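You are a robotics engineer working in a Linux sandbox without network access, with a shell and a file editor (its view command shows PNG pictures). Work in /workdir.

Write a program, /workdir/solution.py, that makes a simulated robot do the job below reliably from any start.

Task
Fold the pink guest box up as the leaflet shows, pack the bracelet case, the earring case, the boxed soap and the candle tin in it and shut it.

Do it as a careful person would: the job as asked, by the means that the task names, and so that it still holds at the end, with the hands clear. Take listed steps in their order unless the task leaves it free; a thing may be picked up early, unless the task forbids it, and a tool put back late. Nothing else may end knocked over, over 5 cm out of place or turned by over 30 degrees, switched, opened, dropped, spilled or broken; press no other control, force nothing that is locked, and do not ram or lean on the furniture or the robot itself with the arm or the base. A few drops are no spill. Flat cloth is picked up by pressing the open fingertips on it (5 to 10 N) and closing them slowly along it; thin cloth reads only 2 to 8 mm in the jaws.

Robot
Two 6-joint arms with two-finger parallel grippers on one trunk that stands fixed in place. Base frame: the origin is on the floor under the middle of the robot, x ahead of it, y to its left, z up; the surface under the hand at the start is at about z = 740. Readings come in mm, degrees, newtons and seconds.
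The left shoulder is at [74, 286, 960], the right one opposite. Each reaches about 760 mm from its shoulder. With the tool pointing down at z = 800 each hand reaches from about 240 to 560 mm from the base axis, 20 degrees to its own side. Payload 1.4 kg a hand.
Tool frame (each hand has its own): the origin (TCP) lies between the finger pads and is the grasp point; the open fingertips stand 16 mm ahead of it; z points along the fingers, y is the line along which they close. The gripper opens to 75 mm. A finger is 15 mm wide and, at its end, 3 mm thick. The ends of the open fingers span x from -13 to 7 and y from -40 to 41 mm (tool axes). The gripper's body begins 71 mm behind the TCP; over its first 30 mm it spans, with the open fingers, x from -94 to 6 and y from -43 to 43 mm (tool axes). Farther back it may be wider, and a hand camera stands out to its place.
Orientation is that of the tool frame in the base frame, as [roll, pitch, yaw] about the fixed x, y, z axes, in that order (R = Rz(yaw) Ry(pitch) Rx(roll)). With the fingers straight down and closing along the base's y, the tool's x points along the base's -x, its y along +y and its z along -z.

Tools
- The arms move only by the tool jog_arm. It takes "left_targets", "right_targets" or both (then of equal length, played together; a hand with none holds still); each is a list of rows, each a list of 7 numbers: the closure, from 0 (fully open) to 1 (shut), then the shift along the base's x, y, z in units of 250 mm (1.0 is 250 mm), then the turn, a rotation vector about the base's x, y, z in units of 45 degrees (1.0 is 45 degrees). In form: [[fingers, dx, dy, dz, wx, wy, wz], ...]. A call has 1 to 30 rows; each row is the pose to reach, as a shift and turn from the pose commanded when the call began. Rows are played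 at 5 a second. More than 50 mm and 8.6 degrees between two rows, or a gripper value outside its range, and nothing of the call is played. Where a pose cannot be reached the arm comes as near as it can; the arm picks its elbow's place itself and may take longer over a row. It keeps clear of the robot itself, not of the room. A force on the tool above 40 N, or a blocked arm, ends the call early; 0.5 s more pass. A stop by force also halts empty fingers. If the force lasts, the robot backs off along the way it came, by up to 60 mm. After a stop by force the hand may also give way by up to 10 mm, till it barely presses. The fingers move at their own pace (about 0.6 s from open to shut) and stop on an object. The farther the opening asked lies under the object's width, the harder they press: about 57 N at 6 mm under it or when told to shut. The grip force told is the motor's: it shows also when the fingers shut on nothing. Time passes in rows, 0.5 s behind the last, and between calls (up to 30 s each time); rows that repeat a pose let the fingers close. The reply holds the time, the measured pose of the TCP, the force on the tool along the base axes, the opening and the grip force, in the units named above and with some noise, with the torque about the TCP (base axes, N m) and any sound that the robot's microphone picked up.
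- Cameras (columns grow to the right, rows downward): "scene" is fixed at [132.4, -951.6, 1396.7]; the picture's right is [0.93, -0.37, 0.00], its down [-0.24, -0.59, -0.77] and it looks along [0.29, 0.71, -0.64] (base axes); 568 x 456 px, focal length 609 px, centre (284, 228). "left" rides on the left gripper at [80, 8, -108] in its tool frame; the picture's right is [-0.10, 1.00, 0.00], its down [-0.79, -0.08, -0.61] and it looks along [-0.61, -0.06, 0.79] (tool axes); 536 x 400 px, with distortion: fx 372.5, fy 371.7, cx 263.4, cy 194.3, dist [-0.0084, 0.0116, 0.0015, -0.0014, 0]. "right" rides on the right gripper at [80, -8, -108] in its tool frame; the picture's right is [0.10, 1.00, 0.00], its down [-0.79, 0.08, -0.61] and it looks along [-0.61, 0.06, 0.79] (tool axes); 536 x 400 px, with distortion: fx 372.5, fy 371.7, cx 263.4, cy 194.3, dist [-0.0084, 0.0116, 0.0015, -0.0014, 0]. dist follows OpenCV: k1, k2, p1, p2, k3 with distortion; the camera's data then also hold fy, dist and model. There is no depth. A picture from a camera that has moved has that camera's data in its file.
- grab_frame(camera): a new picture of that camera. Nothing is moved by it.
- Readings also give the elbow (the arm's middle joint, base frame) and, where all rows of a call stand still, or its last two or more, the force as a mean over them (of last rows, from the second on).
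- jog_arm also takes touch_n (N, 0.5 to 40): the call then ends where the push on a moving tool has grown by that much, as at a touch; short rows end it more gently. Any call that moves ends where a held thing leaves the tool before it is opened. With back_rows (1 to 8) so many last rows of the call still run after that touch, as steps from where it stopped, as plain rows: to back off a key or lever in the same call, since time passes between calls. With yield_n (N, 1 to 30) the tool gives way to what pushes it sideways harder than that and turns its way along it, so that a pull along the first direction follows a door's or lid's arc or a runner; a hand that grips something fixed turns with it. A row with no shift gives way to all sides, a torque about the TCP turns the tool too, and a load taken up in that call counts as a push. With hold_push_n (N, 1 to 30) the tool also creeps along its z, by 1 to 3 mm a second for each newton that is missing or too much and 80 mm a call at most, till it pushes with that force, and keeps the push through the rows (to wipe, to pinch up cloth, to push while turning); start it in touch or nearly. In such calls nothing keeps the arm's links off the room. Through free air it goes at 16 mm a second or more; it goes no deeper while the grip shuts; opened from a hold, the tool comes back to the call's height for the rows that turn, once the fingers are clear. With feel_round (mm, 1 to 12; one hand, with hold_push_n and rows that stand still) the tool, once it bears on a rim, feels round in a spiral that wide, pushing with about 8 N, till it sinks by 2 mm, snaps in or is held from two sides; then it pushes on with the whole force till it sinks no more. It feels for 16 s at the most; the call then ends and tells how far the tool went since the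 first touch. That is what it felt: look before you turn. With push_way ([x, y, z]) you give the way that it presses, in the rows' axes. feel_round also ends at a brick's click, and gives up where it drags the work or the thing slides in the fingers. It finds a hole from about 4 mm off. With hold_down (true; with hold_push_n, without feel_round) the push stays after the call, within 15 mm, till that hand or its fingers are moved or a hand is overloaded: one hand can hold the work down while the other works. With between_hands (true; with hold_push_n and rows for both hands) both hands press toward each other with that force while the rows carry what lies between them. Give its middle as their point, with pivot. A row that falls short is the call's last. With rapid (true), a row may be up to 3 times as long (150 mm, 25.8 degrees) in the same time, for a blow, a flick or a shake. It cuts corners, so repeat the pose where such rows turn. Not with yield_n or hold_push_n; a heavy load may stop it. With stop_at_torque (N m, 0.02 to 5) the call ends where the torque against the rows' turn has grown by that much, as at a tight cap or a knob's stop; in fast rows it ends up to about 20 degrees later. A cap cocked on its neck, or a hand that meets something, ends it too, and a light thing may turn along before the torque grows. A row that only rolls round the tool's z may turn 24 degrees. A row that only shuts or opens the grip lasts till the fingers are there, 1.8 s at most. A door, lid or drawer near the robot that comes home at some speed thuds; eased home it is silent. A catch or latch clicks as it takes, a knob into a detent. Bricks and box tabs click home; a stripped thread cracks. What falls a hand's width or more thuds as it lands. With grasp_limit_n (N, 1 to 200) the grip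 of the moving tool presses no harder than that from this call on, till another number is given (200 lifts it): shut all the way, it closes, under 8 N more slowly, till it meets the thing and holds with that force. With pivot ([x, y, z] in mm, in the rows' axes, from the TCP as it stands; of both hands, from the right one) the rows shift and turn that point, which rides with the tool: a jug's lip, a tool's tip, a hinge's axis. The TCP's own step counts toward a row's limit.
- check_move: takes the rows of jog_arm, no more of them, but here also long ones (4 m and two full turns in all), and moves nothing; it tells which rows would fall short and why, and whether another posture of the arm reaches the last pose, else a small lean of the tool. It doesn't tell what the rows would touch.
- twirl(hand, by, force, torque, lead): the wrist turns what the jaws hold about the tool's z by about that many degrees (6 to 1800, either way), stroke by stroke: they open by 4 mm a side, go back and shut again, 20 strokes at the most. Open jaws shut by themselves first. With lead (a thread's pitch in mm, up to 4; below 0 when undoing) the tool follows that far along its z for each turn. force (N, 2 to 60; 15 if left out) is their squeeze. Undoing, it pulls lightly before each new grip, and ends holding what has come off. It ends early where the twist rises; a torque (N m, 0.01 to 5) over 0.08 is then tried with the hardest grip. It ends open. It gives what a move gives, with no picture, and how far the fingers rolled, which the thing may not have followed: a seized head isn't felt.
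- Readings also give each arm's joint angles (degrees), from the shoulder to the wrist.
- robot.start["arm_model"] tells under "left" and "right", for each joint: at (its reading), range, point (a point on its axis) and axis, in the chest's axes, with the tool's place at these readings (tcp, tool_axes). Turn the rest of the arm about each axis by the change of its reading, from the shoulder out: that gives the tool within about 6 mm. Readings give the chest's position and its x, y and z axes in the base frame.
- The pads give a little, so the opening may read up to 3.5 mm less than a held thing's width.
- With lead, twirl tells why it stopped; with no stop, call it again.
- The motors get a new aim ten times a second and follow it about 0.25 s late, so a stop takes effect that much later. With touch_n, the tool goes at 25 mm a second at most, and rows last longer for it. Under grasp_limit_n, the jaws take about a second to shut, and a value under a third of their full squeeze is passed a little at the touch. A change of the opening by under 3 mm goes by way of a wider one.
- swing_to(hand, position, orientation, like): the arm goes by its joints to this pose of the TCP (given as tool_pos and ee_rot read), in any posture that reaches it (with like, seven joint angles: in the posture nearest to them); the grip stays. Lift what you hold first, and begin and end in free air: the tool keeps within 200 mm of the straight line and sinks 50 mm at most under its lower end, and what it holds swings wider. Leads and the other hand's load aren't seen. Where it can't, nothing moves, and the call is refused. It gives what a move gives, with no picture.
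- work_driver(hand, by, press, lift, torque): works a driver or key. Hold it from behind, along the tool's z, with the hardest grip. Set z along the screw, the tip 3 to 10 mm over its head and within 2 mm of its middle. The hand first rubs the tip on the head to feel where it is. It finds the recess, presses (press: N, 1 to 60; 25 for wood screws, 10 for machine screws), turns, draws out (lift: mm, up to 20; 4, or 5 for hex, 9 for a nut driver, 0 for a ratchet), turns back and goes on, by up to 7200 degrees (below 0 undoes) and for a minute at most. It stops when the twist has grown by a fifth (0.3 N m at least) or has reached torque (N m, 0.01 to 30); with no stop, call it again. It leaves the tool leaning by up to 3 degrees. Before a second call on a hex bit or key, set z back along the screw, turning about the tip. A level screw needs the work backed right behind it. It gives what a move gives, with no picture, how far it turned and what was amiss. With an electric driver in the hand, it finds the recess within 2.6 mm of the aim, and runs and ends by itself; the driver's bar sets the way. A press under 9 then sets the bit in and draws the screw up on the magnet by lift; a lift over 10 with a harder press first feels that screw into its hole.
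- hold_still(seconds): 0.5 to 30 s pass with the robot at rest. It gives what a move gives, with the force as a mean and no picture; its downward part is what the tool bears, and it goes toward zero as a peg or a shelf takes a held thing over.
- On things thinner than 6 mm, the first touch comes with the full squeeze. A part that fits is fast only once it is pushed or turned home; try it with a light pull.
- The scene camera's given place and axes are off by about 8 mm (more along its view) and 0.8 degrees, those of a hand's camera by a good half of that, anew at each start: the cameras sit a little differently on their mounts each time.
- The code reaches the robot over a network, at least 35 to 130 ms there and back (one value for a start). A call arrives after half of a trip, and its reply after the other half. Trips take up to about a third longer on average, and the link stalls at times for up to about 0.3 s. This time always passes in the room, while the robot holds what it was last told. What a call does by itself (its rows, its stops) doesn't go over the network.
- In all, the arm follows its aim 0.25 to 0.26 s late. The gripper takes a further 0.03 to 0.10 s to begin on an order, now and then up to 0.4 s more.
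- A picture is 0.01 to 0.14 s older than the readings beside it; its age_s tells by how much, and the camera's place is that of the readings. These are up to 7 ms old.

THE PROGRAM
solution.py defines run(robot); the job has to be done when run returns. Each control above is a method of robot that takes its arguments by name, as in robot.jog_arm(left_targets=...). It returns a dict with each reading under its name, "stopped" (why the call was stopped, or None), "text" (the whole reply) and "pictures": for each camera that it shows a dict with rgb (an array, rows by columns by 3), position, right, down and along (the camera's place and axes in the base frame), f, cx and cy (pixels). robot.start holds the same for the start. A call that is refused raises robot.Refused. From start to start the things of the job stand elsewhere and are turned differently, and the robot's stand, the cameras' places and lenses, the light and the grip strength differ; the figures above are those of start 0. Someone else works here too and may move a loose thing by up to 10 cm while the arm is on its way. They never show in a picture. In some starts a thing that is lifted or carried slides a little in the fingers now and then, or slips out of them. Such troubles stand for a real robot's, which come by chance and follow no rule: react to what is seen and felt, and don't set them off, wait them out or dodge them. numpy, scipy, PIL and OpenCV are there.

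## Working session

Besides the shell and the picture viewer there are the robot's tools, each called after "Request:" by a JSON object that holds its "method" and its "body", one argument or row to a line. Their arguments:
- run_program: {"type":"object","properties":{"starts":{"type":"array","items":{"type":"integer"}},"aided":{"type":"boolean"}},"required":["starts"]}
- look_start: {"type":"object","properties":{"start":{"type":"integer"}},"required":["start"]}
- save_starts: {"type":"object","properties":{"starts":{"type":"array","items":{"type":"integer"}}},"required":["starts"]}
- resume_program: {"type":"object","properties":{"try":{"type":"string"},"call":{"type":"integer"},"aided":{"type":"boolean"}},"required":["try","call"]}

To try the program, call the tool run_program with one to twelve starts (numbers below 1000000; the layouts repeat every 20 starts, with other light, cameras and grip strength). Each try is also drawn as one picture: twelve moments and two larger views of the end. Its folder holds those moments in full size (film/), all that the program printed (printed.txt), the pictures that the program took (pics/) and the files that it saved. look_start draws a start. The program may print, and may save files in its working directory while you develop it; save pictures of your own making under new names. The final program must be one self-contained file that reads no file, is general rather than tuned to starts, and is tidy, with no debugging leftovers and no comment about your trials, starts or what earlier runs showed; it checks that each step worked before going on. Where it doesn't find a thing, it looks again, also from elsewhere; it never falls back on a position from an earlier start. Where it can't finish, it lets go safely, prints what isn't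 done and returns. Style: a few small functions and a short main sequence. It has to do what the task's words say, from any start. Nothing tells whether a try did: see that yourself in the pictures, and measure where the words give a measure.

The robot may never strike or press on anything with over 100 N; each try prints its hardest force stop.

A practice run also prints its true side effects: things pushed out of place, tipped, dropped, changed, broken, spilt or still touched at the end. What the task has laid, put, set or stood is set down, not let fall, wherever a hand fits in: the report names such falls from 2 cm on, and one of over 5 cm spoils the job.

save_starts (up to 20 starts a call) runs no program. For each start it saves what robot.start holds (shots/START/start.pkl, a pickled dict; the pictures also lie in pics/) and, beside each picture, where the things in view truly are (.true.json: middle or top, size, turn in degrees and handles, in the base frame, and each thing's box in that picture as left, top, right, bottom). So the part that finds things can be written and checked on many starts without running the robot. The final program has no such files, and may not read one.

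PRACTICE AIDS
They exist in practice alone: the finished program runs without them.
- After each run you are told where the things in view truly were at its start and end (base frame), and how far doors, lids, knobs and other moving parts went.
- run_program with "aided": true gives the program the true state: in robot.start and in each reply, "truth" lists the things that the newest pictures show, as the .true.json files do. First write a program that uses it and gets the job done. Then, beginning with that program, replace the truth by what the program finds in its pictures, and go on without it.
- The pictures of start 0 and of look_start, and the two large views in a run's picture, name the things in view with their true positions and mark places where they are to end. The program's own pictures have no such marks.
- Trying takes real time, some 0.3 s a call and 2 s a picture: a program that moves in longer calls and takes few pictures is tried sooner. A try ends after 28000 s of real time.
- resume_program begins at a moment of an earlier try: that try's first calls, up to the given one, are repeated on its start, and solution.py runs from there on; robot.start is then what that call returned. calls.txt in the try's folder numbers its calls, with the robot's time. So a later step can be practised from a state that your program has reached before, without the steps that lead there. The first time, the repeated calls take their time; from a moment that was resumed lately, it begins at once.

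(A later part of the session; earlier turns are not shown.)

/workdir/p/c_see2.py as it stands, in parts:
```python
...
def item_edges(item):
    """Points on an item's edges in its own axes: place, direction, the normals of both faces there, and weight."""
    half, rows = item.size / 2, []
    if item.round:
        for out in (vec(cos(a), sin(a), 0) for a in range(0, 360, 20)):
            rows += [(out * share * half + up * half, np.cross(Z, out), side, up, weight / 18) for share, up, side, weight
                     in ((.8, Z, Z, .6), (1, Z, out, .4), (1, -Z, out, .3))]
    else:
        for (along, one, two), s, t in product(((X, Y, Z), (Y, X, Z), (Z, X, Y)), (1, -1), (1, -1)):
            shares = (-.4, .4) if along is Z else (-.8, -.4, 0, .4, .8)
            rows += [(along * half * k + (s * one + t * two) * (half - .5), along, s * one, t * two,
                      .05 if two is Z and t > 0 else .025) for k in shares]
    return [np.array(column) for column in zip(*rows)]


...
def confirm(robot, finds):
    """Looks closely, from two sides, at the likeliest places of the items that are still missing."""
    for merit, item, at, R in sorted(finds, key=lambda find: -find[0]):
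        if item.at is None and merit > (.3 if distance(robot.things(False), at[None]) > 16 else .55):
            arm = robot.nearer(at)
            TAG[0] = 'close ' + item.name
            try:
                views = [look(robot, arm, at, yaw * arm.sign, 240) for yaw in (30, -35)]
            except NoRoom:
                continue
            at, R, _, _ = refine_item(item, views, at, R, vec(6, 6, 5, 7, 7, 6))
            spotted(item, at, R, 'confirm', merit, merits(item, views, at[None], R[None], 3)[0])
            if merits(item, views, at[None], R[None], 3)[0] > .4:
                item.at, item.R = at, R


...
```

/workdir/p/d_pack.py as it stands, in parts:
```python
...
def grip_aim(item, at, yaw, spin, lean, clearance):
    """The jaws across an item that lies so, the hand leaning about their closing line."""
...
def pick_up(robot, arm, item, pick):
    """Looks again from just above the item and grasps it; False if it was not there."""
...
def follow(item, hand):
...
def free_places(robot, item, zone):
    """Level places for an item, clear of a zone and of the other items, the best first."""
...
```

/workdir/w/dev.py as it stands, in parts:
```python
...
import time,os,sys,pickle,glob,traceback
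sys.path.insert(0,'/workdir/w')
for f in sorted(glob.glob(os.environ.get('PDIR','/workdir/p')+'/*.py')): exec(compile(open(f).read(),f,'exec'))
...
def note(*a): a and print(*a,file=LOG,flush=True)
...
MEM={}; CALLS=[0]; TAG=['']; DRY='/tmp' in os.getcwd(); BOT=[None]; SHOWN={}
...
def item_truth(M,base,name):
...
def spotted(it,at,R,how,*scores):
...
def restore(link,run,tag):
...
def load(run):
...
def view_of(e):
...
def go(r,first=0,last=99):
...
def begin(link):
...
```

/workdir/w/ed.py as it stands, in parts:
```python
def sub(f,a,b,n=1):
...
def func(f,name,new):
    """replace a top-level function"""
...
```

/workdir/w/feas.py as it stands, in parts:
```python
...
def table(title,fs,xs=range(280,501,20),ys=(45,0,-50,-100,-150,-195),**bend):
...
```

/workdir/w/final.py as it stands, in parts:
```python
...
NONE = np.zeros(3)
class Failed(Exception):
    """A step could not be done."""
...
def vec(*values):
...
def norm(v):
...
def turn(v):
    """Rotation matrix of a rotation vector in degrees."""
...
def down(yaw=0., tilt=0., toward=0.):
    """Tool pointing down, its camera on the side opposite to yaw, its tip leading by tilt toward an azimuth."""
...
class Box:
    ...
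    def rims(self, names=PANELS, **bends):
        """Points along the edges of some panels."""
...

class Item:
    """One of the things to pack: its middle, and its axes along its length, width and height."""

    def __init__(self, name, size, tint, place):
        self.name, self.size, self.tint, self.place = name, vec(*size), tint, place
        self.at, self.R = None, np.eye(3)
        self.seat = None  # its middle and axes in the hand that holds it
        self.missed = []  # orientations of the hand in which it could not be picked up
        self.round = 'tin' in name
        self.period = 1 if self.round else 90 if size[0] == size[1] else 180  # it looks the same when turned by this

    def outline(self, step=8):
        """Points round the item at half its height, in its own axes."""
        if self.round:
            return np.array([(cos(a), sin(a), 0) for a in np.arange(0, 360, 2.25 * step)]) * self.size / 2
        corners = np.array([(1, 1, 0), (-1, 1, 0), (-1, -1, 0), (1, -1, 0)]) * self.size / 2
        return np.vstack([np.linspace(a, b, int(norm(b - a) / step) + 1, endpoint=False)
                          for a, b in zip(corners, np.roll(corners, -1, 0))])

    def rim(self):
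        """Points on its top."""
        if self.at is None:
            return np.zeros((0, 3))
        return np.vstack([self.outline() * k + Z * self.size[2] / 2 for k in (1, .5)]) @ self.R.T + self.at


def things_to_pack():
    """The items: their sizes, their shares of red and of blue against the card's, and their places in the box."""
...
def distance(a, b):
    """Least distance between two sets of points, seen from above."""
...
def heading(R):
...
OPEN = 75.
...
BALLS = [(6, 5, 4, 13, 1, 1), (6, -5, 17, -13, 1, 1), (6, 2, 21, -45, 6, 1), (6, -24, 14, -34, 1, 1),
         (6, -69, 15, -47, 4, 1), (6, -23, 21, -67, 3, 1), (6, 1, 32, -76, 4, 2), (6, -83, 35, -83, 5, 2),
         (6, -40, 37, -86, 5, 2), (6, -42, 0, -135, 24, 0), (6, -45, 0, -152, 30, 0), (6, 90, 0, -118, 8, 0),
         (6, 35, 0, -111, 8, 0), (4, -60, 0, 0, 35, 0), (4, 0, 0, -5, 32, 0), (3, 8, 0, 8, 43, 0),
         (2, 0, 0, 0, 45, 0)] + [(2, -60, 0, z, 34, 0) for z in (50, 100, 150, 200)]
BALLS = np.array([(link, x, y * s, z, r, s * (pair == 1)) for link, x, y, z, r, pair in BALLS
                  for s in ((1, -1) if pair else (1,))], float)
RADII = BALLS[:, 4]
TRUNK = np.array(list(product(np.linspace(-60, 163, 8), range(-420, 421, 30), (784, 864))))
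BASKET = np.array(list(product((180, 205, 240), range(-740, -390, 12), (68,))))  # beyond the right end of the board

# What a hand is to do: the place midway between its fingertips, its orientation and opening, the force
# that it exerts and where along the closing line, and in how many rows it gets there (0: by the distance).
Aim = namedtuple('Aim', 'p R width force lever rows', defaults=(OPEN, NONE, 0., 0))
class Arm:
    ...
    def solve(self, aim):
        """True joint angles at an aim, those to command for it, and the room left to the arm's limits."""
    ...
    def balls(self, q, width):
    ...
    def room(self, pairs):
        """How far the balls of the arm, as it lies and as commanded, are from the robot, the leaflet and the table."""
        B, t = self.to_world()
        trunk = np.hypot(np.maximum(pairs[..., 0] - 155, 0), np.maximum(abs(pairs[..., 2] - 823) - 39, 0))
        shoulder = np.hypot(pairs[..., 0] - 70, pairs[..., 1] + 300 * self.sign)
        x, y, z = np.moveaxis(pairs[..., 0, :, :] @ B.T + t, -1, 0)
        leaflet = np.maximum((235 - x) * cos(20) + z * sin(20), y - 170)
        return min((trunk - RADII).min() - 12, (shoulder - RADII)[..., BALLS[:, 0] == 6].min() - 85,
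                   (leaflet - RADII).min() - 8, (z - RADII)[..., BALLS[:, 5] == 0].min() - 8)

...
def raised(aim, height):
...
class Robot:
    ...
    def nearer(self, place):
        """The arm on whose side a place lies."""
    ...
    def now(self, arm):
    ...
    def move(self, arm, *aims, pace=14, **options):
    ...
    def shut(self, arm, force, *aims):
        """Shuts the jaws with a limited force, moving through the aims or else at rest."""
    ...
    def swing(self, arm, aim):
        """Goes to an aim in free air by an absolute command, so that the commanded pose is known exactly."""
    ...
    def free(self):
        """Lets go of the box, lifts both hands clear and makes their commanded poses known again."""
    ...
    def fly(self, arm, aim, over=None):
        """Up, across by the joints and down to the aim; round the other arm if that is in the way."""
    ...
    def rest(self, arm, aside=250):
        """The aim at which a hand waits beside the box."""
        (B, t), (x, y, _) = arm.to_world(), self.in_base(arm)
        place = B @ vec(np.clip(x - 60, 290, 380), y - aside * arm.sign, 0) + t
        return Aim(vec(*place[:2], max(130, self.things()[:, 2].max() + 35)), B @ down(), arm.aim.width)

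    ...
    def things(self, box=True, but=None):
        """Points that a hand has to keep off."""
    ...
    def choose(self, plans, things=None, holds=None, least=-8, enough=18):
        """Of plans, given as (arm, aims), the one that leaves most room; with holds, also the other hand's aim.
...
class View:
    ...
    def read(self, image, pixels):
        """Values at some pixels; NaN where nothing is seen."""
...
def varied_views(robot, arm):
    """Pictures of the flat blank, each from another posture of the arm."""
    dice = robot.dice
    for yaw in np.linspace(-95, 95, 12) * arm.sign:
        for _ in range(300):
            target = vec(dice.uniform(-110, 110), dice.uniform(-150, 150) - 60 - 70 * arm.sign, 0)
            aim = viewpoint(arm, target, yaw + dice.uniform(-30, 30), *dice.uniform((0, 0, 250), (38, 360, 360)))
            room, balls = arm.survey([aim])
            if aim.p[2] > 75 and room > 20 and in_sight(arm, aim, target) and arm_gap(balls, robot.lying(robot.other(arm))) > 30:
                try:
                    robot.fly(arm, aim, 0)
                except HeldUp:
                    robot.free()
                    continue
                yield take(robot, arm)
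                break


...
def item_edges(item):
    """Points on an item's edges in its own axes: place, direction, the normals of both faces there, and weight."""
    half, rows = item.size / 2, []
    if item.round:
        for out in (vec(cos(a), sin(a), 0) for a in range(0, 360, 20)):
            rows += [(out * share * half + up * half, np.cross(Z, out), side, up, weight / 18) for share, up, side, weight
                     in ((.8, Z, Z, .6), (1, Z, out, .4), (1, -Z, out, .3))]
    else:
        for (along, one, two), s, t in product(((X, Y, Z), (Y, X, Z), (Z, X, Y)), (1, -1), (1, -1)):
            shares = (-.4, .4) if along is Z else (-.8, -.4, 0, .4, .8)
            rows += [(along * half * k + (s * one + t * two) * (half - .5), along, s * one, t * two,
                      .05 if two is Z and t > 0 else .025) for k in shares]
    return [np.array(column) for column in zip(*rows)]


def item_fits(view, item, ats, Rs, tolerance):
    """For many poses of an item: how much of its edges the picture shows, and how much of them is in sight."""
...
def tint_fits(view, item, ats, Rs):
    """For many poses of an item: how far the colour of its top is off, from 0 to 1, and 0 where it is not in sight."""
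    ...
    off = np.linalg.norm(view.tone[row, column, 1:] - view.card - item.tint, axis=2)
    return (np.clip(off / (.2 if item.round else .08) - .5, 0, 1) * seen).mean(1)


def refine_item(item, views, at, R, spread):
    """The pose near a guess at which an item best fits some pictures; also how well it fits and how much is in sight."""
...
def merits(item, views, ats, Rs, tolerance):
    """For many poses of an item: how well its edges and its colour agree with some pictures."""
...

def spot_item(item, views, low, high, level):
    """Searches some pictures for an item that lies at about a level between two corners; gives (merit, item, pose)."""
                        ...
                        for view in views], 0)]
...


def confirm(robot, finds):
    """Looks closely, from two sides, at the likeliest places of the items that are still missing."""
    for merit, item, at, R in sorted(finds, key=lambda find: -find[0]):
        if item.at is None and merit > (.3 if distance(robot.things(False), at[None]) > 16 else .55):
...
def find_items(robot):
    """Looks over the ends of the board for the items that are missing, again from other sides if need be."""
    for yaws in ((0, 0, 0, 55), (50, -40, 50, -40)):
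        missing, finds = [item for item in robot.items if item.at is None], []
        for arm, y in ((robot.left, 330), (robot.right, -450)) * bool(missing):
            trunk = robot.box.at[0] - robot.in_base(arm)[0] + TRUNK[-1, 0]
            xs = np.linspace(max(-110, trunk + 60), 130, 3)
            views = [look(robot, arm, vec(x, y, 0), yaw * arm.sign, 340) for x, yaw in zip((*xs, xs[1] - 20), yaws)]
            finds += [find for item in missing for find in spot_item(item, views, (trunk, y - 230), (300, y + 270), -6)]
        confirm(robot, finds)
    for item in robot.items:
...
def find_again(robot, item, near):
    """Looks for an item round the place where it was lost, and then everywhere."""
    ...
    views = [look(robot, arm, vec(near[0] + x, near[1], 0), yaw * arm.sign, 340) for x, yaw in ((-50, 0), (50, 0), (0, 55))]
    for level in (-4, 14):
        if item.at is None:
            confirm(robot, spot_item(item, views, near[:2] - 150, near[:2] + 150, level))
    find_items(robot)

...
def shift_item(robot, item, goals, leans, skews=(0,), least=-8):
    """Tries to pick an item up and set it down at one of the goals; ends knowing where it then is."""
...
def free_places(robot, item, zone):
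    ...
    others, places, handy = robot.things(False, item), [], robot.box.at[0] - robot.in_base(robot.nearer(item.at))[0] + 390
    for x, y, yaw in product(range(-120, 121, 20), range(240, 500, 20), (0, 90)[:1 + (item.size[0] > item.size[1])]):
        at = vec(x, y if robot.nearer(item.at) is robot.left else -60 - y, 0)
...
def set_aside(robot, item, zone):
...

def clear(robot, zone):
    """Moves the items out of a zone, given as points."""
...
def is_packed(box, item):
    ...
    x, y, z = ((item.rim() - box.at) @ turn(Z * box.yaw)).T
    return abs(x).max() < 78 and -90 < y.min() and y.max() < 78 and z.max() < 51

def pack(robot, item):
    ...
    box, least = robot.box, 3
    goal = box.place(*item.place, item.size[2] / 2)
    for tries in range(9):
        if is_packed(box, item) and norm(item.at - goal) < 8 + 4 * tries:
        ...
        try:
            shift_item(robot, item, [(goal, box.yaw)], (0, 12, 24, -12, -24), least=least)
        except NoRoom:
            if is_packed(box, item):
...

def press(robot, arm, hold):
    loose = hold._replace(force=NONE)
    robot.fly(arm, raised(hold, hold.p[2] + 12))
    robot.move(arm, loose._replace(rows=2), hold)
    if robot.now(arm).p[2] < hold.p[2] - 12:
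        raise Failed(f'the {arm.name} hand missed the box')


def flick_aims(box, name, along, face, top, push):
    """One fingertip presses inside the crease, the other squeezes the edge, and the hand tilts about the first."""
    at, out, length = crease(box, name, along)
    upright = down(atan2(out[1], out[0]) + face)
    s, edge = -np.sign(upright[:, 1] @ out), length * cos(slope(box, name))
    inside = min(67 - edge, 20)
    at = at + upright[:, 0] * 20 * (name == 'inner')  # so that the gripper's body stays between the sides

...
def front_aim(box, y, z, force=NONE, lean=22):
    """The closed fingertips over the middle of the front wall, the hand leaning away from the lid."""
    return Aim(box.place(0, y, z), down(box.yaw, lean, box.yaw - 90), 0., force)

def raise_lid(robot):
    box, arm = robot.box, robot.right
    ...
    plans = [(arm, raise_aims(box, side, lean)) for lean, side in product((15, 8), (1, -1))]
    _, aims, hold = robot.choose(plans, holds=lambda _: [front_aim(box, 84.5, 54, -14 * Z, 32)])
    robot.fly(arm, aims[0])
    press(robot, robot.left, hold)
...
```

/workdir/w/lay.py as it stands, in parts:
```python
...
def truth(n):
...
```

```bash
cd /workdir; cp -r p w/p_062; cat > /tmp/e3.py <<'EOF'
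import sys; sys.path.insert(0,'/workdir/w')
from ed import *
sub('a_geom','''        self.name, self.size, self.tint, self.place = name, vec(*size), tint, place
''','''        self.name, self.own_size, self.tint, self.place = name, vec(*size), tint, place
''')
sub('a_geom','''        self.round = 'tin' in name
        self.period = 1 if self.round else 90 if size[0] == size[1] else 180  # it looks the same when turned by this
''','''        self.tin = 'tin' in name
        self.lie(UPRIGHT)

    def lie(self, roll):
        """Takes the item to be rolled about its length by this angle."""
        self.roll, self.size = roll, abs(turn(X * roll) @ self.own_size).round()
        self.round = self.tin and roll != ON_EDGE
        square = self.size[0] == self.size[1]
        self.period = 1 if self.round else 360 if self.tin else 90 if square else 180  # it looks the same when turned by this
''')
sub('a_geom','''class Item:''','''UPRIGHT, ON_EDGE, UPSIDE_DOWN = 0, 90, 180
ANY_WAY = UPRIGHT, ON_EDGE, UPSIDE_DOWN


class Item:''')
sub('c_see2','''    half, rows = item.size / 2, []
    if item.round:''','''    half, rows = item.own_size / 2, []
    if item.tin:''')
sub('c_see2','''                      .05 if two is Z and t > 0 else .025) for k in shares]
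    return [np.array(column) for column in zip(*rows)]''','''                      .05 if two is Z and t > 0 else .025) for k in shares]
    *vectors, weight = map(np.array, zip(*rows))
    return *(v @ turn(X * item.roll).T for v in vectors), weight''')
sub('c_see2',"off / (.2 if item.round else .08)","off / (.2 if item.tin else .08)")
func('c_see2','spot_item','''def spot_item(item, views, low, high, level, roll):
    """Searches some pictures for an item that lies at about a level between two corners; gives its likeliest poses."""
    item.lie(roll)
    grid = np.array([(x, y, level + item.size[2] / 2) for x, y in product(*(np.arange(a, b, 8) for a, b in zip(low, high)))])
    unturned = np.tile(np.eye(3), (len(grid), 1, 1))
    grid = grid[np.any([(tint_fits(view, item, grid, unturned) < .7) & (item_fits(view, item, grid, unturned, 13)[1] > .4)
                        for view in views], 0)]
    if not len(grid) or roll == UPSIDE_DOWN and not item.tin:
        return []
    Rs = np.array([turn(Z * yaw) for yaw in range(0, item.period, 12)])
    scores, finds = np.array([merits(item, views, grid, np.tile(R, (len(grid), 1, 1)), 13) for R in Rs]), []
    while len(finds) < (5 if roll == UPRIGHT else 2) and scores.max() > .25:
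        way, place = np.unravel_index(scores.argmax(), scores.shape)
        at, R, _, _ = refine_item(item, views, grid[place], Rs[way], vec(5, 5, 4, 7, 7, 6))
        finds.append((merits(item, views, at[None], R[None], 3)[0] - .08 * (roll != UPRIGHT), item, roll, at, R))
        scores[:, np.linalg.norm(grid - grid[place], axis=1) < 15] = 0
    return finds
''')
sub('c_see2','''    for merit, item, at, R in sorted(finds''','''    for merit, item, roll, at, R in sorted(finds''')
sub('c_see2','''                continue
            at, R, _, _ = refine_item''','''                continue
            item.lie(roll)
            at, R, _, _ = refine_item''')
sub('c_see2',"spotted(item, at, R, 'confirm', merit,","spotted(item, at, R, f'confirm {roll}', merit,")
sub('c_see2','''    for yaws in ((0, 0, 0, 55), (50, -40, 50, -40)):
        missing, finds = [item for item in robot.items if item.at is None], []
        for arm, y in ((robot.left, 330), (robot.right, -450)) * bool(missing):
''','''    ends = [(robot.left, 330), (robot.right, -450)]
    for places, yaws, rolls in ((ends, (0, 0, 0, 55), [UPRIGHT]), (ends + [(robot.right, -60)], (50, -40, 50, -40), ANY_WAY)):
        missing, finds = [item for item in robot.items if item.at is None], []
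        for arm, y in places * bool(missing):
''')
sub('c_see2','''            finds += [find for item in missing for find in spot_item(item, views, (trunk, y - 230), (300, y + 270), -6)]
''','''            for item, roll in product(missing, rolls):
                finds += spot_item(item, views, (trunk, y - 230), (300, y + 270), -6, roll)
''')
sub('c_see2','''    """Looks over the ends of the board for the items that are missing, again from other sides if need be."""''','''    """Looks over the ends of the board for the items that are missing; if need be, again all over and from other sides."""''')
sub('c_see2','''    for level in (-4, 14):
        if item.at is None:
            confirm(robot, spot_item(item, views, near[:2] - 150, near[:2] + 150, level))
''','''    confirm(robot, [find for level, roll in product((-4, 14), ANY_WAY)
                    for find in spot_item(item, views, near[:2] - 170, near[:2] + 170, level, roll)])
''')
sub('d_pack','''def clear(robot, zone):''','''def lay_flat(robot, item):
    """Tips an item over that stands on its edge, or moves it to where there is room for that."""
    others = np.vstack([robot.box.rims(), robot.things(False, item)])
    ways = [way for way in (item.R[:, 1], -item.R[:, 1]) if distance(item.rim() + way * 45, others) > 25]
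    if not ways or distance(item.rim(), others) < 25:
        return set_aside(robot, item, others)
    way, touch = ways[0] * (1, 1, 0), (OPEN - item.size[1]) / 2
    top, yaws = item.at + Z * (item.size[2] / 2 - 9), (heading(item.R), heading(item.R) + 180)
    plans = [(arm, [Aim(top + way * (touch + push), down(yaw, lean, yaw)) for push in (-14, 38)])
             for lean, arm, yaw in product((0, 15, -15, 30, -30), (robot.left, robot.right), yaws)]
    arm, (start, end), _ = robot.choose(plans, robot.things(but=item), enough=9)
    robot.fly(arm, start)
    robot.move(arm, end, end._replace(rows=3), pace=6)
    find_again(robot, item, item.at + way * 40)


def clear(robot, zone):''')
sub('d_pack',"    return abs(x).max() < 78 and -90 < y.min() and y.max() < 78 and z.max() < 51","    return abs(x).max() < 78 and -90 < y.min() and y.max() < 78 and z.max() < 51 and item.roll != ON_EDGE")
sub('d_pack',"    goal = box.place(*item.place, item.size[2] / 2)\n","    goal = box.place(*item.place, item.own_size[2] / 2)\n")
sub('d_pack','''            shift_item(robot, item, [(goal, box.yaw)], (0, 12, 24, -12, -24), least=least)
''','''            if item.roll == ON_EDGE:
                lay_flat(robot, item)
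            else:
                shift_item(robot, item, [(goal, box.yaw)], (0, 12, 24, -12, -24), least=least)
''')
func('e_fold','press','''def press(robot, arm, hold):
    """Presses on the box; less hard if the arm is stopped at it."""
    above = raised(hold, hold.p[2] + 12)
    robot.fly(arm, above)
    for share in (1, .8, .6):
        with suppress(HeldUp):
            robot.move(arm, hold._replace(force=NONE, rows=2), hold._replace(force=hold.force * share))
            note('   press', robot.now(arm).p - hold.p)
            if robot.now(arm).p[2] > hold.p[2] - 12:
                return
            break
        robot.move(arm, raised(hold, hold.p[2] + 30))
        robot.swing(arm, above)
    raise Failed(f'the {arm.name} hand missed the box')
''')
sub('e_fold','''    _, aims, hold = robot.choose(plans, holds=lambda _: [front_aim(box, 84.5, 54, -14 * Z, 32)])
''','''    on_floor = [front_aim(box, y, 0, -16 * Z, lean) for y, lean in ((26, 32), (42, 22), (12, 40))]
    _, aims, hold = robot.choose(plans, holds=lambda _: on_floor)
    note('   hold', hold.p - box.at)
''')
sub('e_fold','''"""The closed fingertips over the middle of the front wall, the hand leaning away from the lid."""''','''"""The closed fingertips over the middle line of the box, the hand leaning away from the lid."""''')
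EOF
python3 /tmp/e3.py; python3 w/build.py w/final.py; cat > w/t50.py <<'EOF'
import sys,os; os.chdir('/tmp/x'); sys.path.insert(0,'/workdir/w')
from dev import *
E=[e for e in load('062_start176') if e['call']>484]
print([(e['call'],e['tag']) for e in E[:12]])
it=things_to_pack()[3]
for grp in ([e for e in E if e['tag'].startswith('again')][:3],[e for e in E if e['tag']=='survey'][4:8],[e for e in E if e['tag']=='survey'][12:16]):
    views=[view_of(e) for e in grp]; M=grp[-1]['truth']; at,R,tilt=item_truth(M,grp[0]['true_base'],'candle tin'); print('true',at,tilt,heading(R).round(),['candle tin' in e['fresh'] for e in grp],grp[0]['hand'][0])
    for level,roll in product((-4,14),ANY_WAY):
        t=time.time(); f=spot_item(it,views,at[:2]-170,at[:2]+170,level,roll); print(level,roll,[(round(m,2),a.round(),round(heading(R))) for m,_,_,a,R in f][:2],round(time.time()-t,1))
EOF
python3 w/t50.py 2>&1 | sed 's/np.float64//g;s/array//g' | cut -c1-200
```

```text
1878 lines; undefined set() ; unused set() ; long [1593]
[(491, 'again candle tin'), (493, 'again candle tin'), (495, 'again candle tin'), (497, 'survey'), (499, 'survey'), (501, 'survey'), (503, 'survey'), (505, 'survey'), (507, 'survey'), (509, 'survey'),
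true [-108.6 -354.6   23. ] 84 157.0 [True, True, True] [-204.5 -379.1  185.4]
-4 0 [((0.06), ([-111., -358.,   12.]), 6), ((0.03), ([-237., -348.,    8.]), 0)] 2.4
-4 90 [((0.43), ([-107., -356.,   25.]), 3), ((0.44), ([-279., -270.,   22.]), 110)] 3.3
-4 180 [((-0.03), ([-105., -356.,   12.]), -1), ((-0.01), ([-236., -271.,    5.]), 0)] 0.7
14 0 [((0.06), ([-113., -364.,   28.]), 6), ((0.01), ([-239., -362.,   28.]), 6)] 1.5
14 90 [((0.49), ([-279., -270.,   41.]), 110), ((0.46), ([-272., -287.,   42.]), 110)] 3.5
14 180 [((-0.03), ([-109., -358.,   22.]), -1), ((-0.05), ([-109., -357.,   21.]), 0)] 0.8
true [-108.6 -354.6   23. ] 84 157.0 [True, True, True, True] [-171.7 -440.6  184.6]
-4 0 [((0.08), ([-101., -356.,   15.]), -2), ((0.06), ([-100., -351.,    9.]), -2)] 3.4
-4 90 [((0.27), ([-107., -356.,   25.]), 5), ((0.41), ([-221., -325.,   16.]), 115)] 4.4
-4 180 [((0.08), ([-105., -356.,   11.]), 0), ((0.05), ([-104., -351.,   13.]), -9)] 0.8
14 0 [((0.07), ([-104., -360.,   23.]), 6), ((0.03), ([-104., -356.,   24.]), 4)] 1.5
14 90 [((0.31), ([-155., -180.,   48.]), 93), ((0.13), ([-161., -214.,   41.]), 96)] 4.2
14 180 [((-0.02), ([-105., -361.,   26.]), -5)] 0.5
true [-108.6 -354.6   23. ] 84 157.0 [True, True, True, True] [-155.4 -492.9  185.7]
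-4 0 [((0.24), ([-110., -355.,    9.]), 0), ((0.08), ([-275., -395.,    8.]), 1)] 2.6
-4 90 [((0.48), ([-262., -308.,   25.]), -74), ((0.49), ([-255., -331.,   23.]), -74)] 4.8
-4 180 [] 0.3
14 0 [((0.21), ([-113., -366.,   26.]), 2), ((0.1), ([-270., -404.,   24.]), 2)] 2.5
14 90 [((0.48), ([-255., -331.,   42.]), -74), ((0.47), ([-248., -357.,   42.]), -74)] 5.4
14 180 [] 0.3
```

```bash
cd /workdir; cat > /tmp/e4.py <<'EOF'
import sys; sys.path.insert(0,'/workdir/w')
from ed import *
sub('c_see2',"while len(finds) < (5 if roll == UPRIGHT else 2) and","while len(finds) < (5 if roll == UPRIGHT else 3) and")
sub('c_see2','''    item.lie(roll)
    grid = np.array([(x, y, level + item.size[2] / 2) for x, y in product(*(np.arange(a, b, 8) for a, b in zip(low, high)))])
''','''    item.lie(roll)
    xs, ys = np.arange(max(low[0], -205), high[0], 8), np.arange(low[1], high[1], 8)
    grid = np.array([(x, y, level + item.size[2] / 2) for x, y in product(xs, ys)])
''')
sub('c_see2','''        for out in (vec(cos(a), sin(a), 0) for a in range(0, 360, 20)):
            rows += [(out * share * half + up * half, np.cross(Z, out), side, up, weight / 18) for share, up, side, weight
                     in ((.8, Z, Z, .6), (1, Z, out, .4), (1, -Z, out, .3))]
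''','''        weights = (.15, .5, .5) if item.roll == ON_EDGE else (.6, .4, .3)  # of the ring on its lid and of its two rims
        for out in (vec(cos(a), sin(a), 0) for a in range(0, 360, 20)):
            rows += [(out * share * half + up * half, np.cross(Z, out), side, up, weight / 18)
                     for share, up, side, weight in zip((.8, 1, 1), (Z, Z, -Z), (Z, out, out), weights)]
''')
EOF
python3 /tmp/e4.py; python3 w/t50.py 2>&1 | sed 's/np.float64//g;s/array//g' | cut -c1-200 | grep "true\| 90 "; python3 - <<'EOF'
import sys; sys.path.insert(0,'/workdir/w'); import lay, numpy as np
lo=[]
for n in range(20):
    t=lay.truth(n); c=t['pink guest box']['centre']
    lo.append(min(t[k]['centre'][0]-c[0] for k in ('bracelet case','earring case','boxed soap','candle tin') if k in t))
print(np.round(sorted(lo)))
EOF
sed -n 1,40p w/exp_roll.py | head -12
```

```text
true [-108.6 -354.6   23. ] 84 157.0 [True, True, True] [-204.5 -379.1  185.4]
-4 90 [((0.36), ([-106., -356.,   26.]), 3), ((0.36), ([-106., -356.,   26.]), 3)] 3.6
14 90 [((0.31), ([-107., -357.,   30.]), 3), ((-0.06), ([-125., -347.,   41.]), -84)] 3.5
true [-108.6 -354.6   23. ] 84 157.0 [True, True, True, True] [-171.7 -440.6  184.6]
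-4 90 [((0.3), ([-107., -356.,   25.]), 4), ((0.01), ([-165., -203.,   23.]), 96)] 4.5
14 90 [((0.16), ([-109., -358.,   32.]), 4), ((0.03), ([-159., -218.,   37.]), 99)] 4.9
true [-108.6 -354.6   23. ] 84 157.0 [True, True, True, True] [-155.4 -492.9  185.7]
-4 90 [((0.24), ([-145., -216.,   25.]), -90), ((0.29), ([-182., -196.,   23.]), 88)] 4.7
14 90 [((0.23), ([-183., -189.,   40.]), 87), ((0.25), ([-183., -204.,   38.]), 87)] 4.6
[-166. -154. -148. -147. -138. -137. -128. -122. -114. -114. -105.  -95.
  -91.  -87.  -78.  -55.  -49.  -42.   -6.    7.]
import dev
from dev import *
def piecewise(r):
    move=r.move
    def m(arm,*aims,**kw):
        if len(aims)<15: return move(arm,*aims,**kw)
        FINE[0]=-1
        for k in range(0,len(aims),2):
            move(arm,*aims[k:k+2],**kw); b=true_box(r)[3]; n=r.now(arm)
            note('  roll',k,*(f'{AB[c]}={b.get(c,-99):.0f}' for c in ('front','ridge','inner')),(n.p-r.box.at).round(0)[1:],(n.p-arm.aim.p).round(0)[1:],round(n.width),vec(*r.reading['left_ft_force']).round(0)[1:])
        FINE[0]=1.5
    r.move=m
```

```bash
cd /workdir; sed -i 's/ - .08 \* (roll != UPRIGHT)/ - .05 * (roll != UPRIGHT)/' p/c_see2.py; cat > w/exp_edge.py <<'EOF'
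import dev
from dev import *
def stand(r,it):
    """stands an item on its edge with the arm, to practise on"""
    arm=r.nearer(it.at); things=r.things(but=it); plans=[]
    for spin in (range(0,360,30) if it.tin else (90,270) if 'soap' in it.name else (0,90,180,270)):
        for l1,l2 in ((45,-30),(50,-25),(55,-20)):
            pick=grip_aim(it,it.at,heading(it.R),spin,l1,24)
            for at,_ in free_places(r,it,r.box.rims())[:6]:
                for yaw in range(-90,91,30): plans.append((arm,[pick,grip_aim(it,at+Z*20,yaw,0,l2,24)._replace(width=OPEN)]))
    plans=[p for p in plans if min(arm.solve(a)[2] for a in p[1])>5]
    _,(pick,put),_=r.choose(plans,things,enough=9)
    if not pick_up(r,arm,it,pick): return note('no pick')
    held=put._replace(width=0.); r.fly(arm,held); r.move(arm,held._replace(p=held.p-Z*4,force=-4*Z,rows=5)); follow(it,r.now(arm)); r.holder=None
    r.move(arm,put._replace(p=put.p-Z*4,rows=4),raised(put,90)); it.R=np.eye(3); it.at=it.at*(1,1,0)+Z*10; r.link.grab_frame(camera='scene'); note('STOOD',it.name,item_truth(MEM,r.true_base,it.name)[::2])
def run(link):
    r=dev.restore(link,'062_start176','raise_lid')
    for it in r.items[1:]:
        try: stand(r,it)
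        except Failed as e: note('stand failed',repr(e)); r.holder=None; r.free()
    dev.go(r,8,9)
EOF
cat > solution.py <<'EOF'
import sys; sys.path.insert(0,'/workdir/w')
import exp_edge
def run(link): exp_edge.run(link)
EOF
grep "KEPT raise_lid" runs/062_start176/log.txt
```

```text
KEPT raise_lid 415 1001.2 cpu 245
```

Request:
{"method": "resume_program", "body": {
  "try": "062_start176",
  "call": 415,
  "aided": true
}}

```text
start 176: the program ran to its end; ended at 1536 s after 276 calls; force stops 1, the hardest at 40 N; side effects: none; picture: runs/063_start176/film.png
truly, at the start (base frame, mm): pink guest box middle [448.0, 21.0, 750.0], turned -179.0 degrees; bracelet case middle [404.0, 388.0, 760.0], turned 33.0 degrees; pink guest box inside top [448.0, 19.0, 752.0], turned -179.0 degrees; earring case middle [282.0, 221.0, 760.0], turned -76.0 degrees; boxed soap middle [580.0, 329.0, 760.0], turned 24.0 degrees; candle tin middle [439.0, -479.0, 753.0], turned 104.0 degrees; pink guest box right back ear middle [336.0, -98.0, 750.0], turned to 0.0 degrees (shut 90.0, open 0.0); pink guest box right side middle [335.0, 20.0, 750.0], turned to -0.0 degrees (shut 90.0, open 0.0); pink guest box right lid wing middle [348.0, -215.0, 750.0], turned to 0.0 degrees (shut 90.0, open 0.0); pink guest box back wall middle [449.0, -97.0, 750.0], turned to -0.0 degrees (shut 90.0, open 0.0); packing board middle [448.0, -1.0, 744.0], turned -89.0 degrees; pink guest box right front ear middle [334.0, 137.0, 750.0], turned to -0.0 degrees (shut 90.0, open 0.0); pink guest box lid middle [451.0, -210.0, 750.0], turned to 0.0 degrees (shut 90.0, open 0.0); pink guest box front wall middle [447.0, 139.0, 750.0], turned to -0.0 degrees (shut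 90.0, open 0.0); pink guest box wall top middle [446.0, 169.0, 750.0], turned to 0.0 degrees (shut 90.0, open 0.0); pink guest box left back ear middle [562.0, -95.0, 750.0], turned to 0.0 degrees (shut 90.0, open 0.0)
truly, at the end (base frame, mm): pink guest box middle [394.0, 23.0, 750.0], turned -178.0 degrees; bracelet case middle [390.0, 29.0, 763.0], turned 2.0 degrees; pink guest box inside top [394.0, 22.0, 752.0], turned -178.0 degrees; earring case middle [360.0, -23.0, 765.0], turned 0.0 degrees; boxed soap middle [337.0, 545.0, 761.0], turned 0.0 degrees; candle tin middle [366.0, -386.0, 775.0], turned 7.0 degrees; pink guest box right lid wing middle [298.0, -214.0, 751.0], turned to 0.8 degrees (shut 90.0, open 0.0); pink guest box lid middle [401.0, -208.0, 751.0], turned to -0.0 degrees (shut 90.0, open 0.0); pink guest box lid flap middle [404.0, -316.0, 752.0], turned to 3.9 degrees (shut 90.0, open 0.0); pink guest box left lid wing middle [494.0, -208.0, 768.0], turned to 56.1 degrees (shut 90.0, open 0.0); pink guest box right back ear middle [339.0, -66.0, 777.0], turned to 91.2 degrees (shut 90.0, open 0.0); pink guest box back wall middle [397.0, -95.0, 751.0], turned to 0.0 degrees (shut 90.0, open 0.0); pink guest box left back ear middle [453.0, -65.0, 777.0], turned to 86.0 degrees (shut 90.0, open 0.0); pink guest box right side middle [307.0, 21.0, 777.0], turned to 90.1 degrees (shut 90.0, open 0.0); packing board middle [448.0, -1.0, 744.0], turned -89.0 degrees; pink guest box left side middle [480.0, 26.0, 777.0], turned to 90.9 degrees (shut 90.0, open 0.0)
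truly, parts that move: pink guest box right back ear turns from 90 (shut) to 0 (open) degrees: 0 at the start, -75.7 to 160 on the way, 91.2 at the end; pink guest box right side turns from 90 (shut) to 0 (open) degrees: -0 at the start, -0 to 160.2 on the way, 90.1 at the end; pink guest box right lid wing turns from 90 (shut) to 0 (open) degrees: 0 at the start, -4.9 to 4 on the way, 0.8 at the end; pink guest box back wall turns from 90 (shut) to 0 (open) degrees: -0 at the start, -1.1 to 1.7 on the way, 0 at the end; pink guest box right front ear turns from 90 (shut) to 0 (open) degrees: -0 at the start, -75.8 to 150.2 on the way, 89.6 at the end; pink guest box lid turns from 90 (shut) to 0 (open) degrees: 0 at the start, -0.3 to 1.1 on the way, -0 at the end; pink guest box front wall turns from 90 (shut) to 0 (open) degrees: -0 at the start, -0.6 to 90 on the way, 89.5 at the end; pink guest box wall top turns from 90 (shut) to 0 (open) degrees: 0 at the start, 0 to 97.5 on the way, 88.8 at the end
```

```bash
cd /workdir; grep -v "closing\|home\|seat" $(ls -d runs/063*)/log.txt | cut -c1-130 | sed 's/  */ /g' | head -70
```

```text
 fit earring [ -1. 278. 10.] 0.78 1.02 err [-1. -0.7 -0.4] -0 tilt 0/0
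419 at [-54. 3.] 1 Efn=90 Eff=90 Ebn=91 Ebf=86 F=90 T=89 I=90 Wf=56 | l [ -1. 278. 6.] off [ 1. -0. 0.] w 71 g 0 f [ 0. -0. 
420 shut [-54. 3.] 1 | l [ -1. 277. 6.] off [ 0. -1. 1.] w 45 g 27 f [2. 0. 1.]
STOOD earring case (array([-40.1, 228.5, 20. ]), 88)
 fit boxed so [136. 307. 8.] 0.78 1.02 err [ 0.8 1. -0. ] -0 tilt 1/0
431 at [-54. 3.] 1 Sn=90 Sf=91 P=4 | l [136. 306. 8.] off [0. 2. 4.] w 75 g 0 f [-1. -2. 0.]
432 shut [-54. 3.] 1 | l [136. 305. 6.] off [-0. 0. 3.] w 64 g 27 f [1. 1. 0.]
STOOD boxed soap (array([-102.9, 470.4, 9. ]), 88)
 fit candle t [ -13. -500. 2.] 0.78 1.01 err [ 2.8 -0. 0.7] -0 tilt 1/0
441 at [-54. 3.] 1 | r [ -9. -501. 3.] off [ 2. -3. 5.] w 75 g 0 f [-1. -1. 2.]
442 shut [-54. 3.] 1 | r [ -11. -500. -1.] off [ 0. -2. 2.] w 52 g 28 f [-1. 1. 2.]
STOOD candle tin (array([ -87.2, -405.9, 23. ]), 84)
 fit bracelet [-37. 355. 8.] 0.13 0.65 err [ 50.9 -19.3 -0.4] -21 tilt 3/0
 confirm 0 bracelet [-88. 374. 8.] 0.70 0.70 err [0.6 0.2 0.5] 0 tilt 3/0
 fit bracelet [-88. 374. 9.] 0.74 0.70 err [0.7 0.1 1.2] 0 tilt 1/0
462 at [-54. 3.] 1 | l [-87. 373. 8.] off [ 1. -1. 3.] w 64 g 0 f [0. 0. 1.]
463 shut [-54. 3.] 1 | l [-88. 373. 6.] off [-0. -1. 1.] w 38 g 27 f [0. 0. 0.]
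 fit bracelet [-44. 2. 85.] 0.67 0.61 err [2.3 0.9 3.3] 0 tilt 6/0
470 down [-54. 3.] 1 | l [-50. 4. 9.] off [0. 2. 3.] w 38 g 27 f [ 3. -1. 5.]
 fit bracelet [-45. 4. 15.] 0.70 0.92 err [5.6 0.7 3.7] 0 tilt 5/0
 fit earring [-27. 225. 12.] 0.27 1.29 err [13. -3.2 -7.8] 0 tilt 0/88
 confirm 90 earring [-40. 229. 19.] 0.58 0.60 err [ 0.1 0.2 -0.7] -1 tilt 2/88
 confirm 0 earring [-39. 265. 10.] 0.56 0.64 err [ 0.4 0.1 -0.5] -0 tilt 1/0
 fit earring [-39. 265. 10.] 0.74 1.23 err [ 0.3 0.5 -0. ] -0 tilt 1/0
502 at [-54. 3.] 1 | l [-40. 265. 7.] off [ 1. -1. 2.] w 70 g 0 f [-0. -0. 1.]
503 shut [-54. 3.] 1 | l [-41. 265. 6.] off [-0. -1. 1.] w 45 g 27 f [-1. -0. 1.]
 fit earring [-84. -48. 83.] 0.60 0.80 err [ 0.4 -2.3 -2.5] -1 tilt 14/3
508 down [-54. 3.] 1 | l [-88. -43. 15.] off [-2. 5. -2.] w 44 g 26 f [1. 0. 5.]
 fit earring [-88. -43. 13.] 0.64 1.23 err [ 0.9 -0. 0.1] 0 tilt 0/0
 fit boxed so [-101. 466. 12.] 0.46 1.22 err [ 1.9 -4.4 3.1] 0 tilt 5/88
 confirm 90 boxed so [-102. 475. 6.] 0.62 0.37 err [ 0.9 4.3 -3. ] -3 tilt 14/88
 confirm 90 boxed so [-103. 470. 9.] 0.61 0.63 err [ 0.4 0.1 -0.2] -0 tilt 2/88
 confirm 90 boxed so [-103. 507. 9.] 0.55 0.60 err [-0.5 0.2 -0.2] -0 tilt 2/88
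 ! 541 ['the left forearm leant on something, up to 20 N']
 ! 542 ['the left forearm leant on something, up to 21 N', 'stopped in row 5 (left hand): the arm was blocked; the commanded pos
RETRY HeldUp('stopped in row 5 (left hand): the arm was blocked; the commanded pose is now the measured one') ['attempt', 'pack_al
542 retry [-54. 3.] 1 
552 see [-55. 5.] 1.1 q0.69 err [-0.8 2.8] -0.1 own 0.69/0.69
 confirm 0 boxed so [-104. 529. -8.] 0.45 0.18 err [ 0.6 7.9 -17.1] -0 tilt 9/88
 confirm 0 boxed so [-102. 527. 5.] 0.43 0.14 err [ 2.1 5.7 -3.9] 1 tilt 5/88
 ! 579 ['the left forearm leant on something, up to 10 N']
 confirm 0 boxed so [-85. 558. 6.] 0.40 -0.01 err [19.3 36.6 -3. ] 89 tilt 10/88
 ! 581 ['the left forearm leant on something, up to 7 N']
 confirm 90 boxed so [ 189. -225. 9.] 0.56 0.15 err [ 292.9 -746.4 0. ] -6 tilt 24/88
 confirm 0 boxed so [-103. 532. -8.] 0.55 0.17 err [ 0.9 10.7 -17.1] -2 tilt 11/88
 confirm 90 boxed so [-100. 524. -2.] 0.55 0.45 err [ 3.9 2.9 -10.7] -3 tilt 3/88
 fit bracelet [-43. 6. 15.] 0.70 0.90 err [7.8 2. 3.9] 0 tilt 4/0
620 at [-54. 3.] 1 | l [-43. 6. 14.] off [ 0. -0. 4.] w 64 g 0 f [ 1. -0. 0.]
621 shut [-54. 3.] 1 | l [-43. 6. 10.] off [-0. 0. -0.] w 39 g 27 f [0. 1. 0.]
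 fit bracelet [-58. 11. 79.] 0.58 0.46 err [2.2 1.2 1. ] 0 tilt 3/1
625 down [-54. 3.] 1 | l [-51. 9. 10.] off [-1. 2. 1.] w 39 g 27 f [ 0. -0. 4.]
 fit bracelet [-59. 9. 14.] 0.71 0.77 err [-0.9 0.6 2.8] 1 tilt 5/0
 ! 630 ['the left forearm leant on something, up to 10 N', 'stopped in row 5 (left hand): the arm was blocked; the commanded pos
RETRY HeldUp('stopped in row 5 (left hand): the arm was blocked; the commanded pose is now the measured one') ['attempt', 'pack_al
630 retry [-54. 3.] 1 
640 see [-55. 5.] 1.0 q0.45 err [-0.8 1.9] -0.3 own 0.45/0.45 0.45/0.45
642 see [-56. 4.] 1.0 q0.42 err [-1.6 1.8] -0.3 own 0.42/0.42 0.42/0.42
644 see [-55. 4.] 1.0 q0.42 err [-1.5 1.7] -0.3 own 0.42/0.42 0.42/0.42
 ! 646 ['the left forearm leant on something, up to 33 N', 'stopped in row 11 (left hand): the arm was blocked; the commanded po
RETRY HeldUp('stopped in row 11 (left hand): the arm was blocked; the commanded pose is now the measured one') ['attempt', 'pack_a
646 retry [-54. 3.] 1 
 ! 647 ['the left forearm leant on something, up to 4 N']
655 see [-55. 4.] 0.9 q0.42 err [-0.9 1.7] -0.3 own 0.42/0.42 0.42/0.42
657 see [-55. 4.] 1.0 q0.45 err [-0.8 1.4] -0.2 own 0.45/0.45 0.12/0.12
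659 see [-55. 4.] 0.9 q0.46 err [-1.3 1.4] -0.3 own 0.46/0.46 0.46/0.46
 ! 661 ['the left forearm leant on something, up to 30 N', 'stopped in row 10 (left hand): the arm was blocked (forearm on somet
RETRY HeldUp('stopped in row 10 (left hand): the arm was blocked (forearm on something outside); the commanded pose is now the mea
661 retry [-54. 3.] 1 
 ! 662 ['the left forearm leant on something, up to 7 N']
670 see [-55. 4.] -0.8 q0.37 err [-1.3 1.2] -2.1 own 0.37/0.37 0.37/0.37
```

```bash
cd /workdir; grep -l "leant" runs/0[3-6]*/log.txt; cat > w/t51.py <<'EOF'
import sys,os; os.chdir('/tmp/x'); sys.path.insert(0,'/workdir/w')
from dev import *
def ext(e):
    a=Arm(e['arm']); B,c=e['true_base']; b=(a.balls(e['q'],40)-c)@B; k=np.argmax((b[:,1]*-a.sign)+RADII); return round(b[k,1]*-a.sign+RADII[k]),int(BALLS[k,0]),b[k].round().tolist()
for e in load('063_start176'):
    if e['arm']=='left' and ext(e)[0]>590: print(e['call'],ext(e))
for d in sorted(glob.glob('/workdir/runs/062_*')):
    E=[e for e in load(os.path.basename(d)) if e['true_base'] is not None]
    print(d[-3:],max(ext(e) for e in E if e['arm']=='left'),max(ext(e)[0] for e in E if e['arm']=='right'))
EOF
python3 w/t51.py; python3 -c "
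import cv2,glob
f=sorted(glob.glob('/workdir/runs/063_start176/film/*'))[-1]; cv2.imwrite('/workdir/w/a.png',cv2.imread(f))"
```

```text
runs/063_start176/log.txt
519 (603, 6, [-192.0, 595.0, 321.0])
535 (621, 6, [-205.0, 613.0, 323.0])
570 (598, 6, [-196.0, 590.0, 238.0])
572 (616, 4, [-25.0, 581.0, 283.0])
574 (593, 6, [-199.0, 585.0, 239.0])
576 (611, 4, [-29.0, 576.0, 289.0])
578 (611, 6, [-184.0, 603.0, 237.0])
580 (620, 4, [-13.0, 585.0, 286.0])
612 (603, 4, [-30.0, 568.0, 281.0])
616 (598, 4, [-30.0, 563.0, 285.0])
172 (510, 4, [-20.0, 475.0, 246.0]) 579
173 (459, 6, [82.0, 451.0, 162.0]) 576
174 (484, 6, [-52.0, 479.0, 171.0]) 574
175 (523, 4, [82.0, 488.0, 248.0]) 584
176 (460, 6, [-101.0, 452.0, 316.0]) 576
177 (538, 4, [4.0, 503.0, 276.0]) 614
178 (525, 6, [-17.0, 520.0, 184.0]) 628
179 (467, 6, [-63.0, 462.0, 165.0]) 572
180 (531, 6, [-231.0, 523.0, 174.0]) 576
183 (531, 2, [-255.0, 486.0, 469.0]) 574
184 (525, 6, [117.0, 519.0, 117.0]) 589
186 (470, 6, [-21.0, 465.0, 182.0]) 575
```

View /workdir/w/a.png

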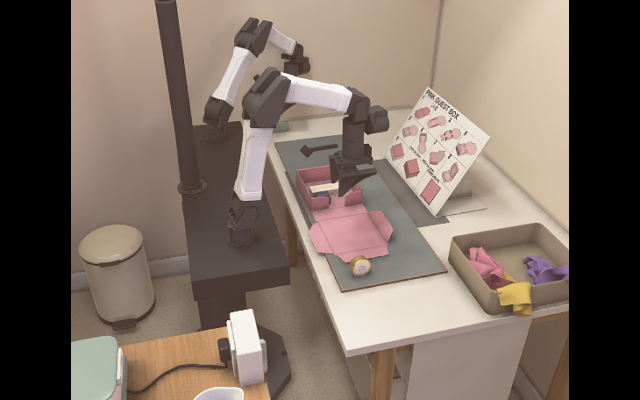

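```bash
cd /workdir; cat > /tmp/e5.py <<'EOF'
import sys; sys.path.insert(0,'/workdir/w')
from ed import *
func('d_pack','lay_flat','''def tip_aims(item, way, yaw, lean):
    """The jaws grip a standing item, tilt it about its foot until it overbalances, and draw back from under it."""
    grip = Aim(item.at - 2 * Z, down(yaw, lean, yaw), item.size[1] + 26)
    foot = item.at + (way * item.size[1] - Z * item.size[2]) / 2
    tilts = [turn(np.cross(Z, way) * angle) for angle in (15, 30, 42)]
    tilted = [Aim(foot + tilt @ (grip.p - foot), tilt @ grip.R, 0.) for tilt in tilts]
    loose = tilted[-1]._replace(p=tilted[-1].p - tilts[-1] @ way * 15, width=item.size[1] + 36, rows=4)
    return [grip, *tilted, loose, loose._replace(p=loose.p + way * 45 + 22 * Z, rows=6)]


def lay_flat(robot, item):
    """Tips an item over that stands on its edge, or else moves it to where there is room for that."""
    others, yaw = np.vstack([robot.box.rims(), robot.things(False, item)]), heading(item.R)
    ways = [way for way in (turn(Z * yaw) @ Y, turn(Z * yaw) @ -Y)
            if min(distance(item.rim() + way * d, others) for d in (0, 45)) > 20 and (item.at + way * 45)[1] < 490]
    plans = [(arm, tip_aims(item, way, yaw + spin, lean))
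             for way, lean, arm, spin in product(ways, (0, 15, -15, 30), (robot.left, robot.right), (0, 180))]
    try:
        arm, aims, _ = robot.choose(plans, robot.things(but=item), least=0, enough=9)
    except NoRoom:
        return set_aside(robot, item, others)
    robot.fly(arm, aims[0])
    robot.shut(arm, 15)
    robot.move(arm, *aims[1:])
    find_again(robot, item, item.at)
''')
sub('b_arm','''are from the robot, the leaflet and the table."""''','''are from the robot, the leaflet, the table and the wall."""''')
sub('b_arm',"(leaflet - RADII).min() - 8, (z - RADII)[..., BALLS[:, 5] == 0].min() - 8)","(leaflet - RADII).min() - 8, (z - RADII)[..., BALLS[:, 5] == 0].min() - 8, (WALL - y - RADII).min())")
sub('b_arm',"  # beyond the right end of the board\n","  # beyond the right end of the board\nWALL = 598.  # beyond its left end\n")
sub('b_arm',"        return Aim(vec(*place[:2], max(130,","        return Aim(vec(place[0], min(place[1], WALL - 75), max(130,")
sub('d_pack',"range(240, 500, 20), (0, 90)[:1 + (item.size[0] > item.size[1])]):","range(240, 500, 20), (0, 90)[:1 + (item.size[0] > item.size[1])]):")
EOF
python3 /tmp/e5.py; python3 w/build.py w/final.py; python3 - <<'EOF'
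s=open('/workdir/w/exp_edge.py').read()
s=s[:s.index('def run')]+'''def run(link):
    r=dev.begin(link); dev.go(r,0,2)
    for it in r.items[1:]:
        try:
            stand(r,it); find_again(r,it,it.at)
            for k in range(3):
                if it.roll==ON_EDGE: note('LAY',it.name); lay_flat(r,it)
            note('RESULT',it.name,it.roll,item_truth(MEM,r.true_base,it.name)[::2],round(time.process_time()))
        except Failed as e: note('failed',repr(e)); r.holder=None; r.free()
'''
open('/workdir/w/exp_edge.py','w').write(s)
EOF
sed -n 1593,1594p w/final.py | cut -c1-200
```

```text
1892 lines; undefined set() ; unused set() ; long [1607]
    return box.varied((*(box.at[:2] + B[:2, :2] @ (goal - here)), np.clip(0, heading(B) - 3, heading(B) + 3)), ())
```

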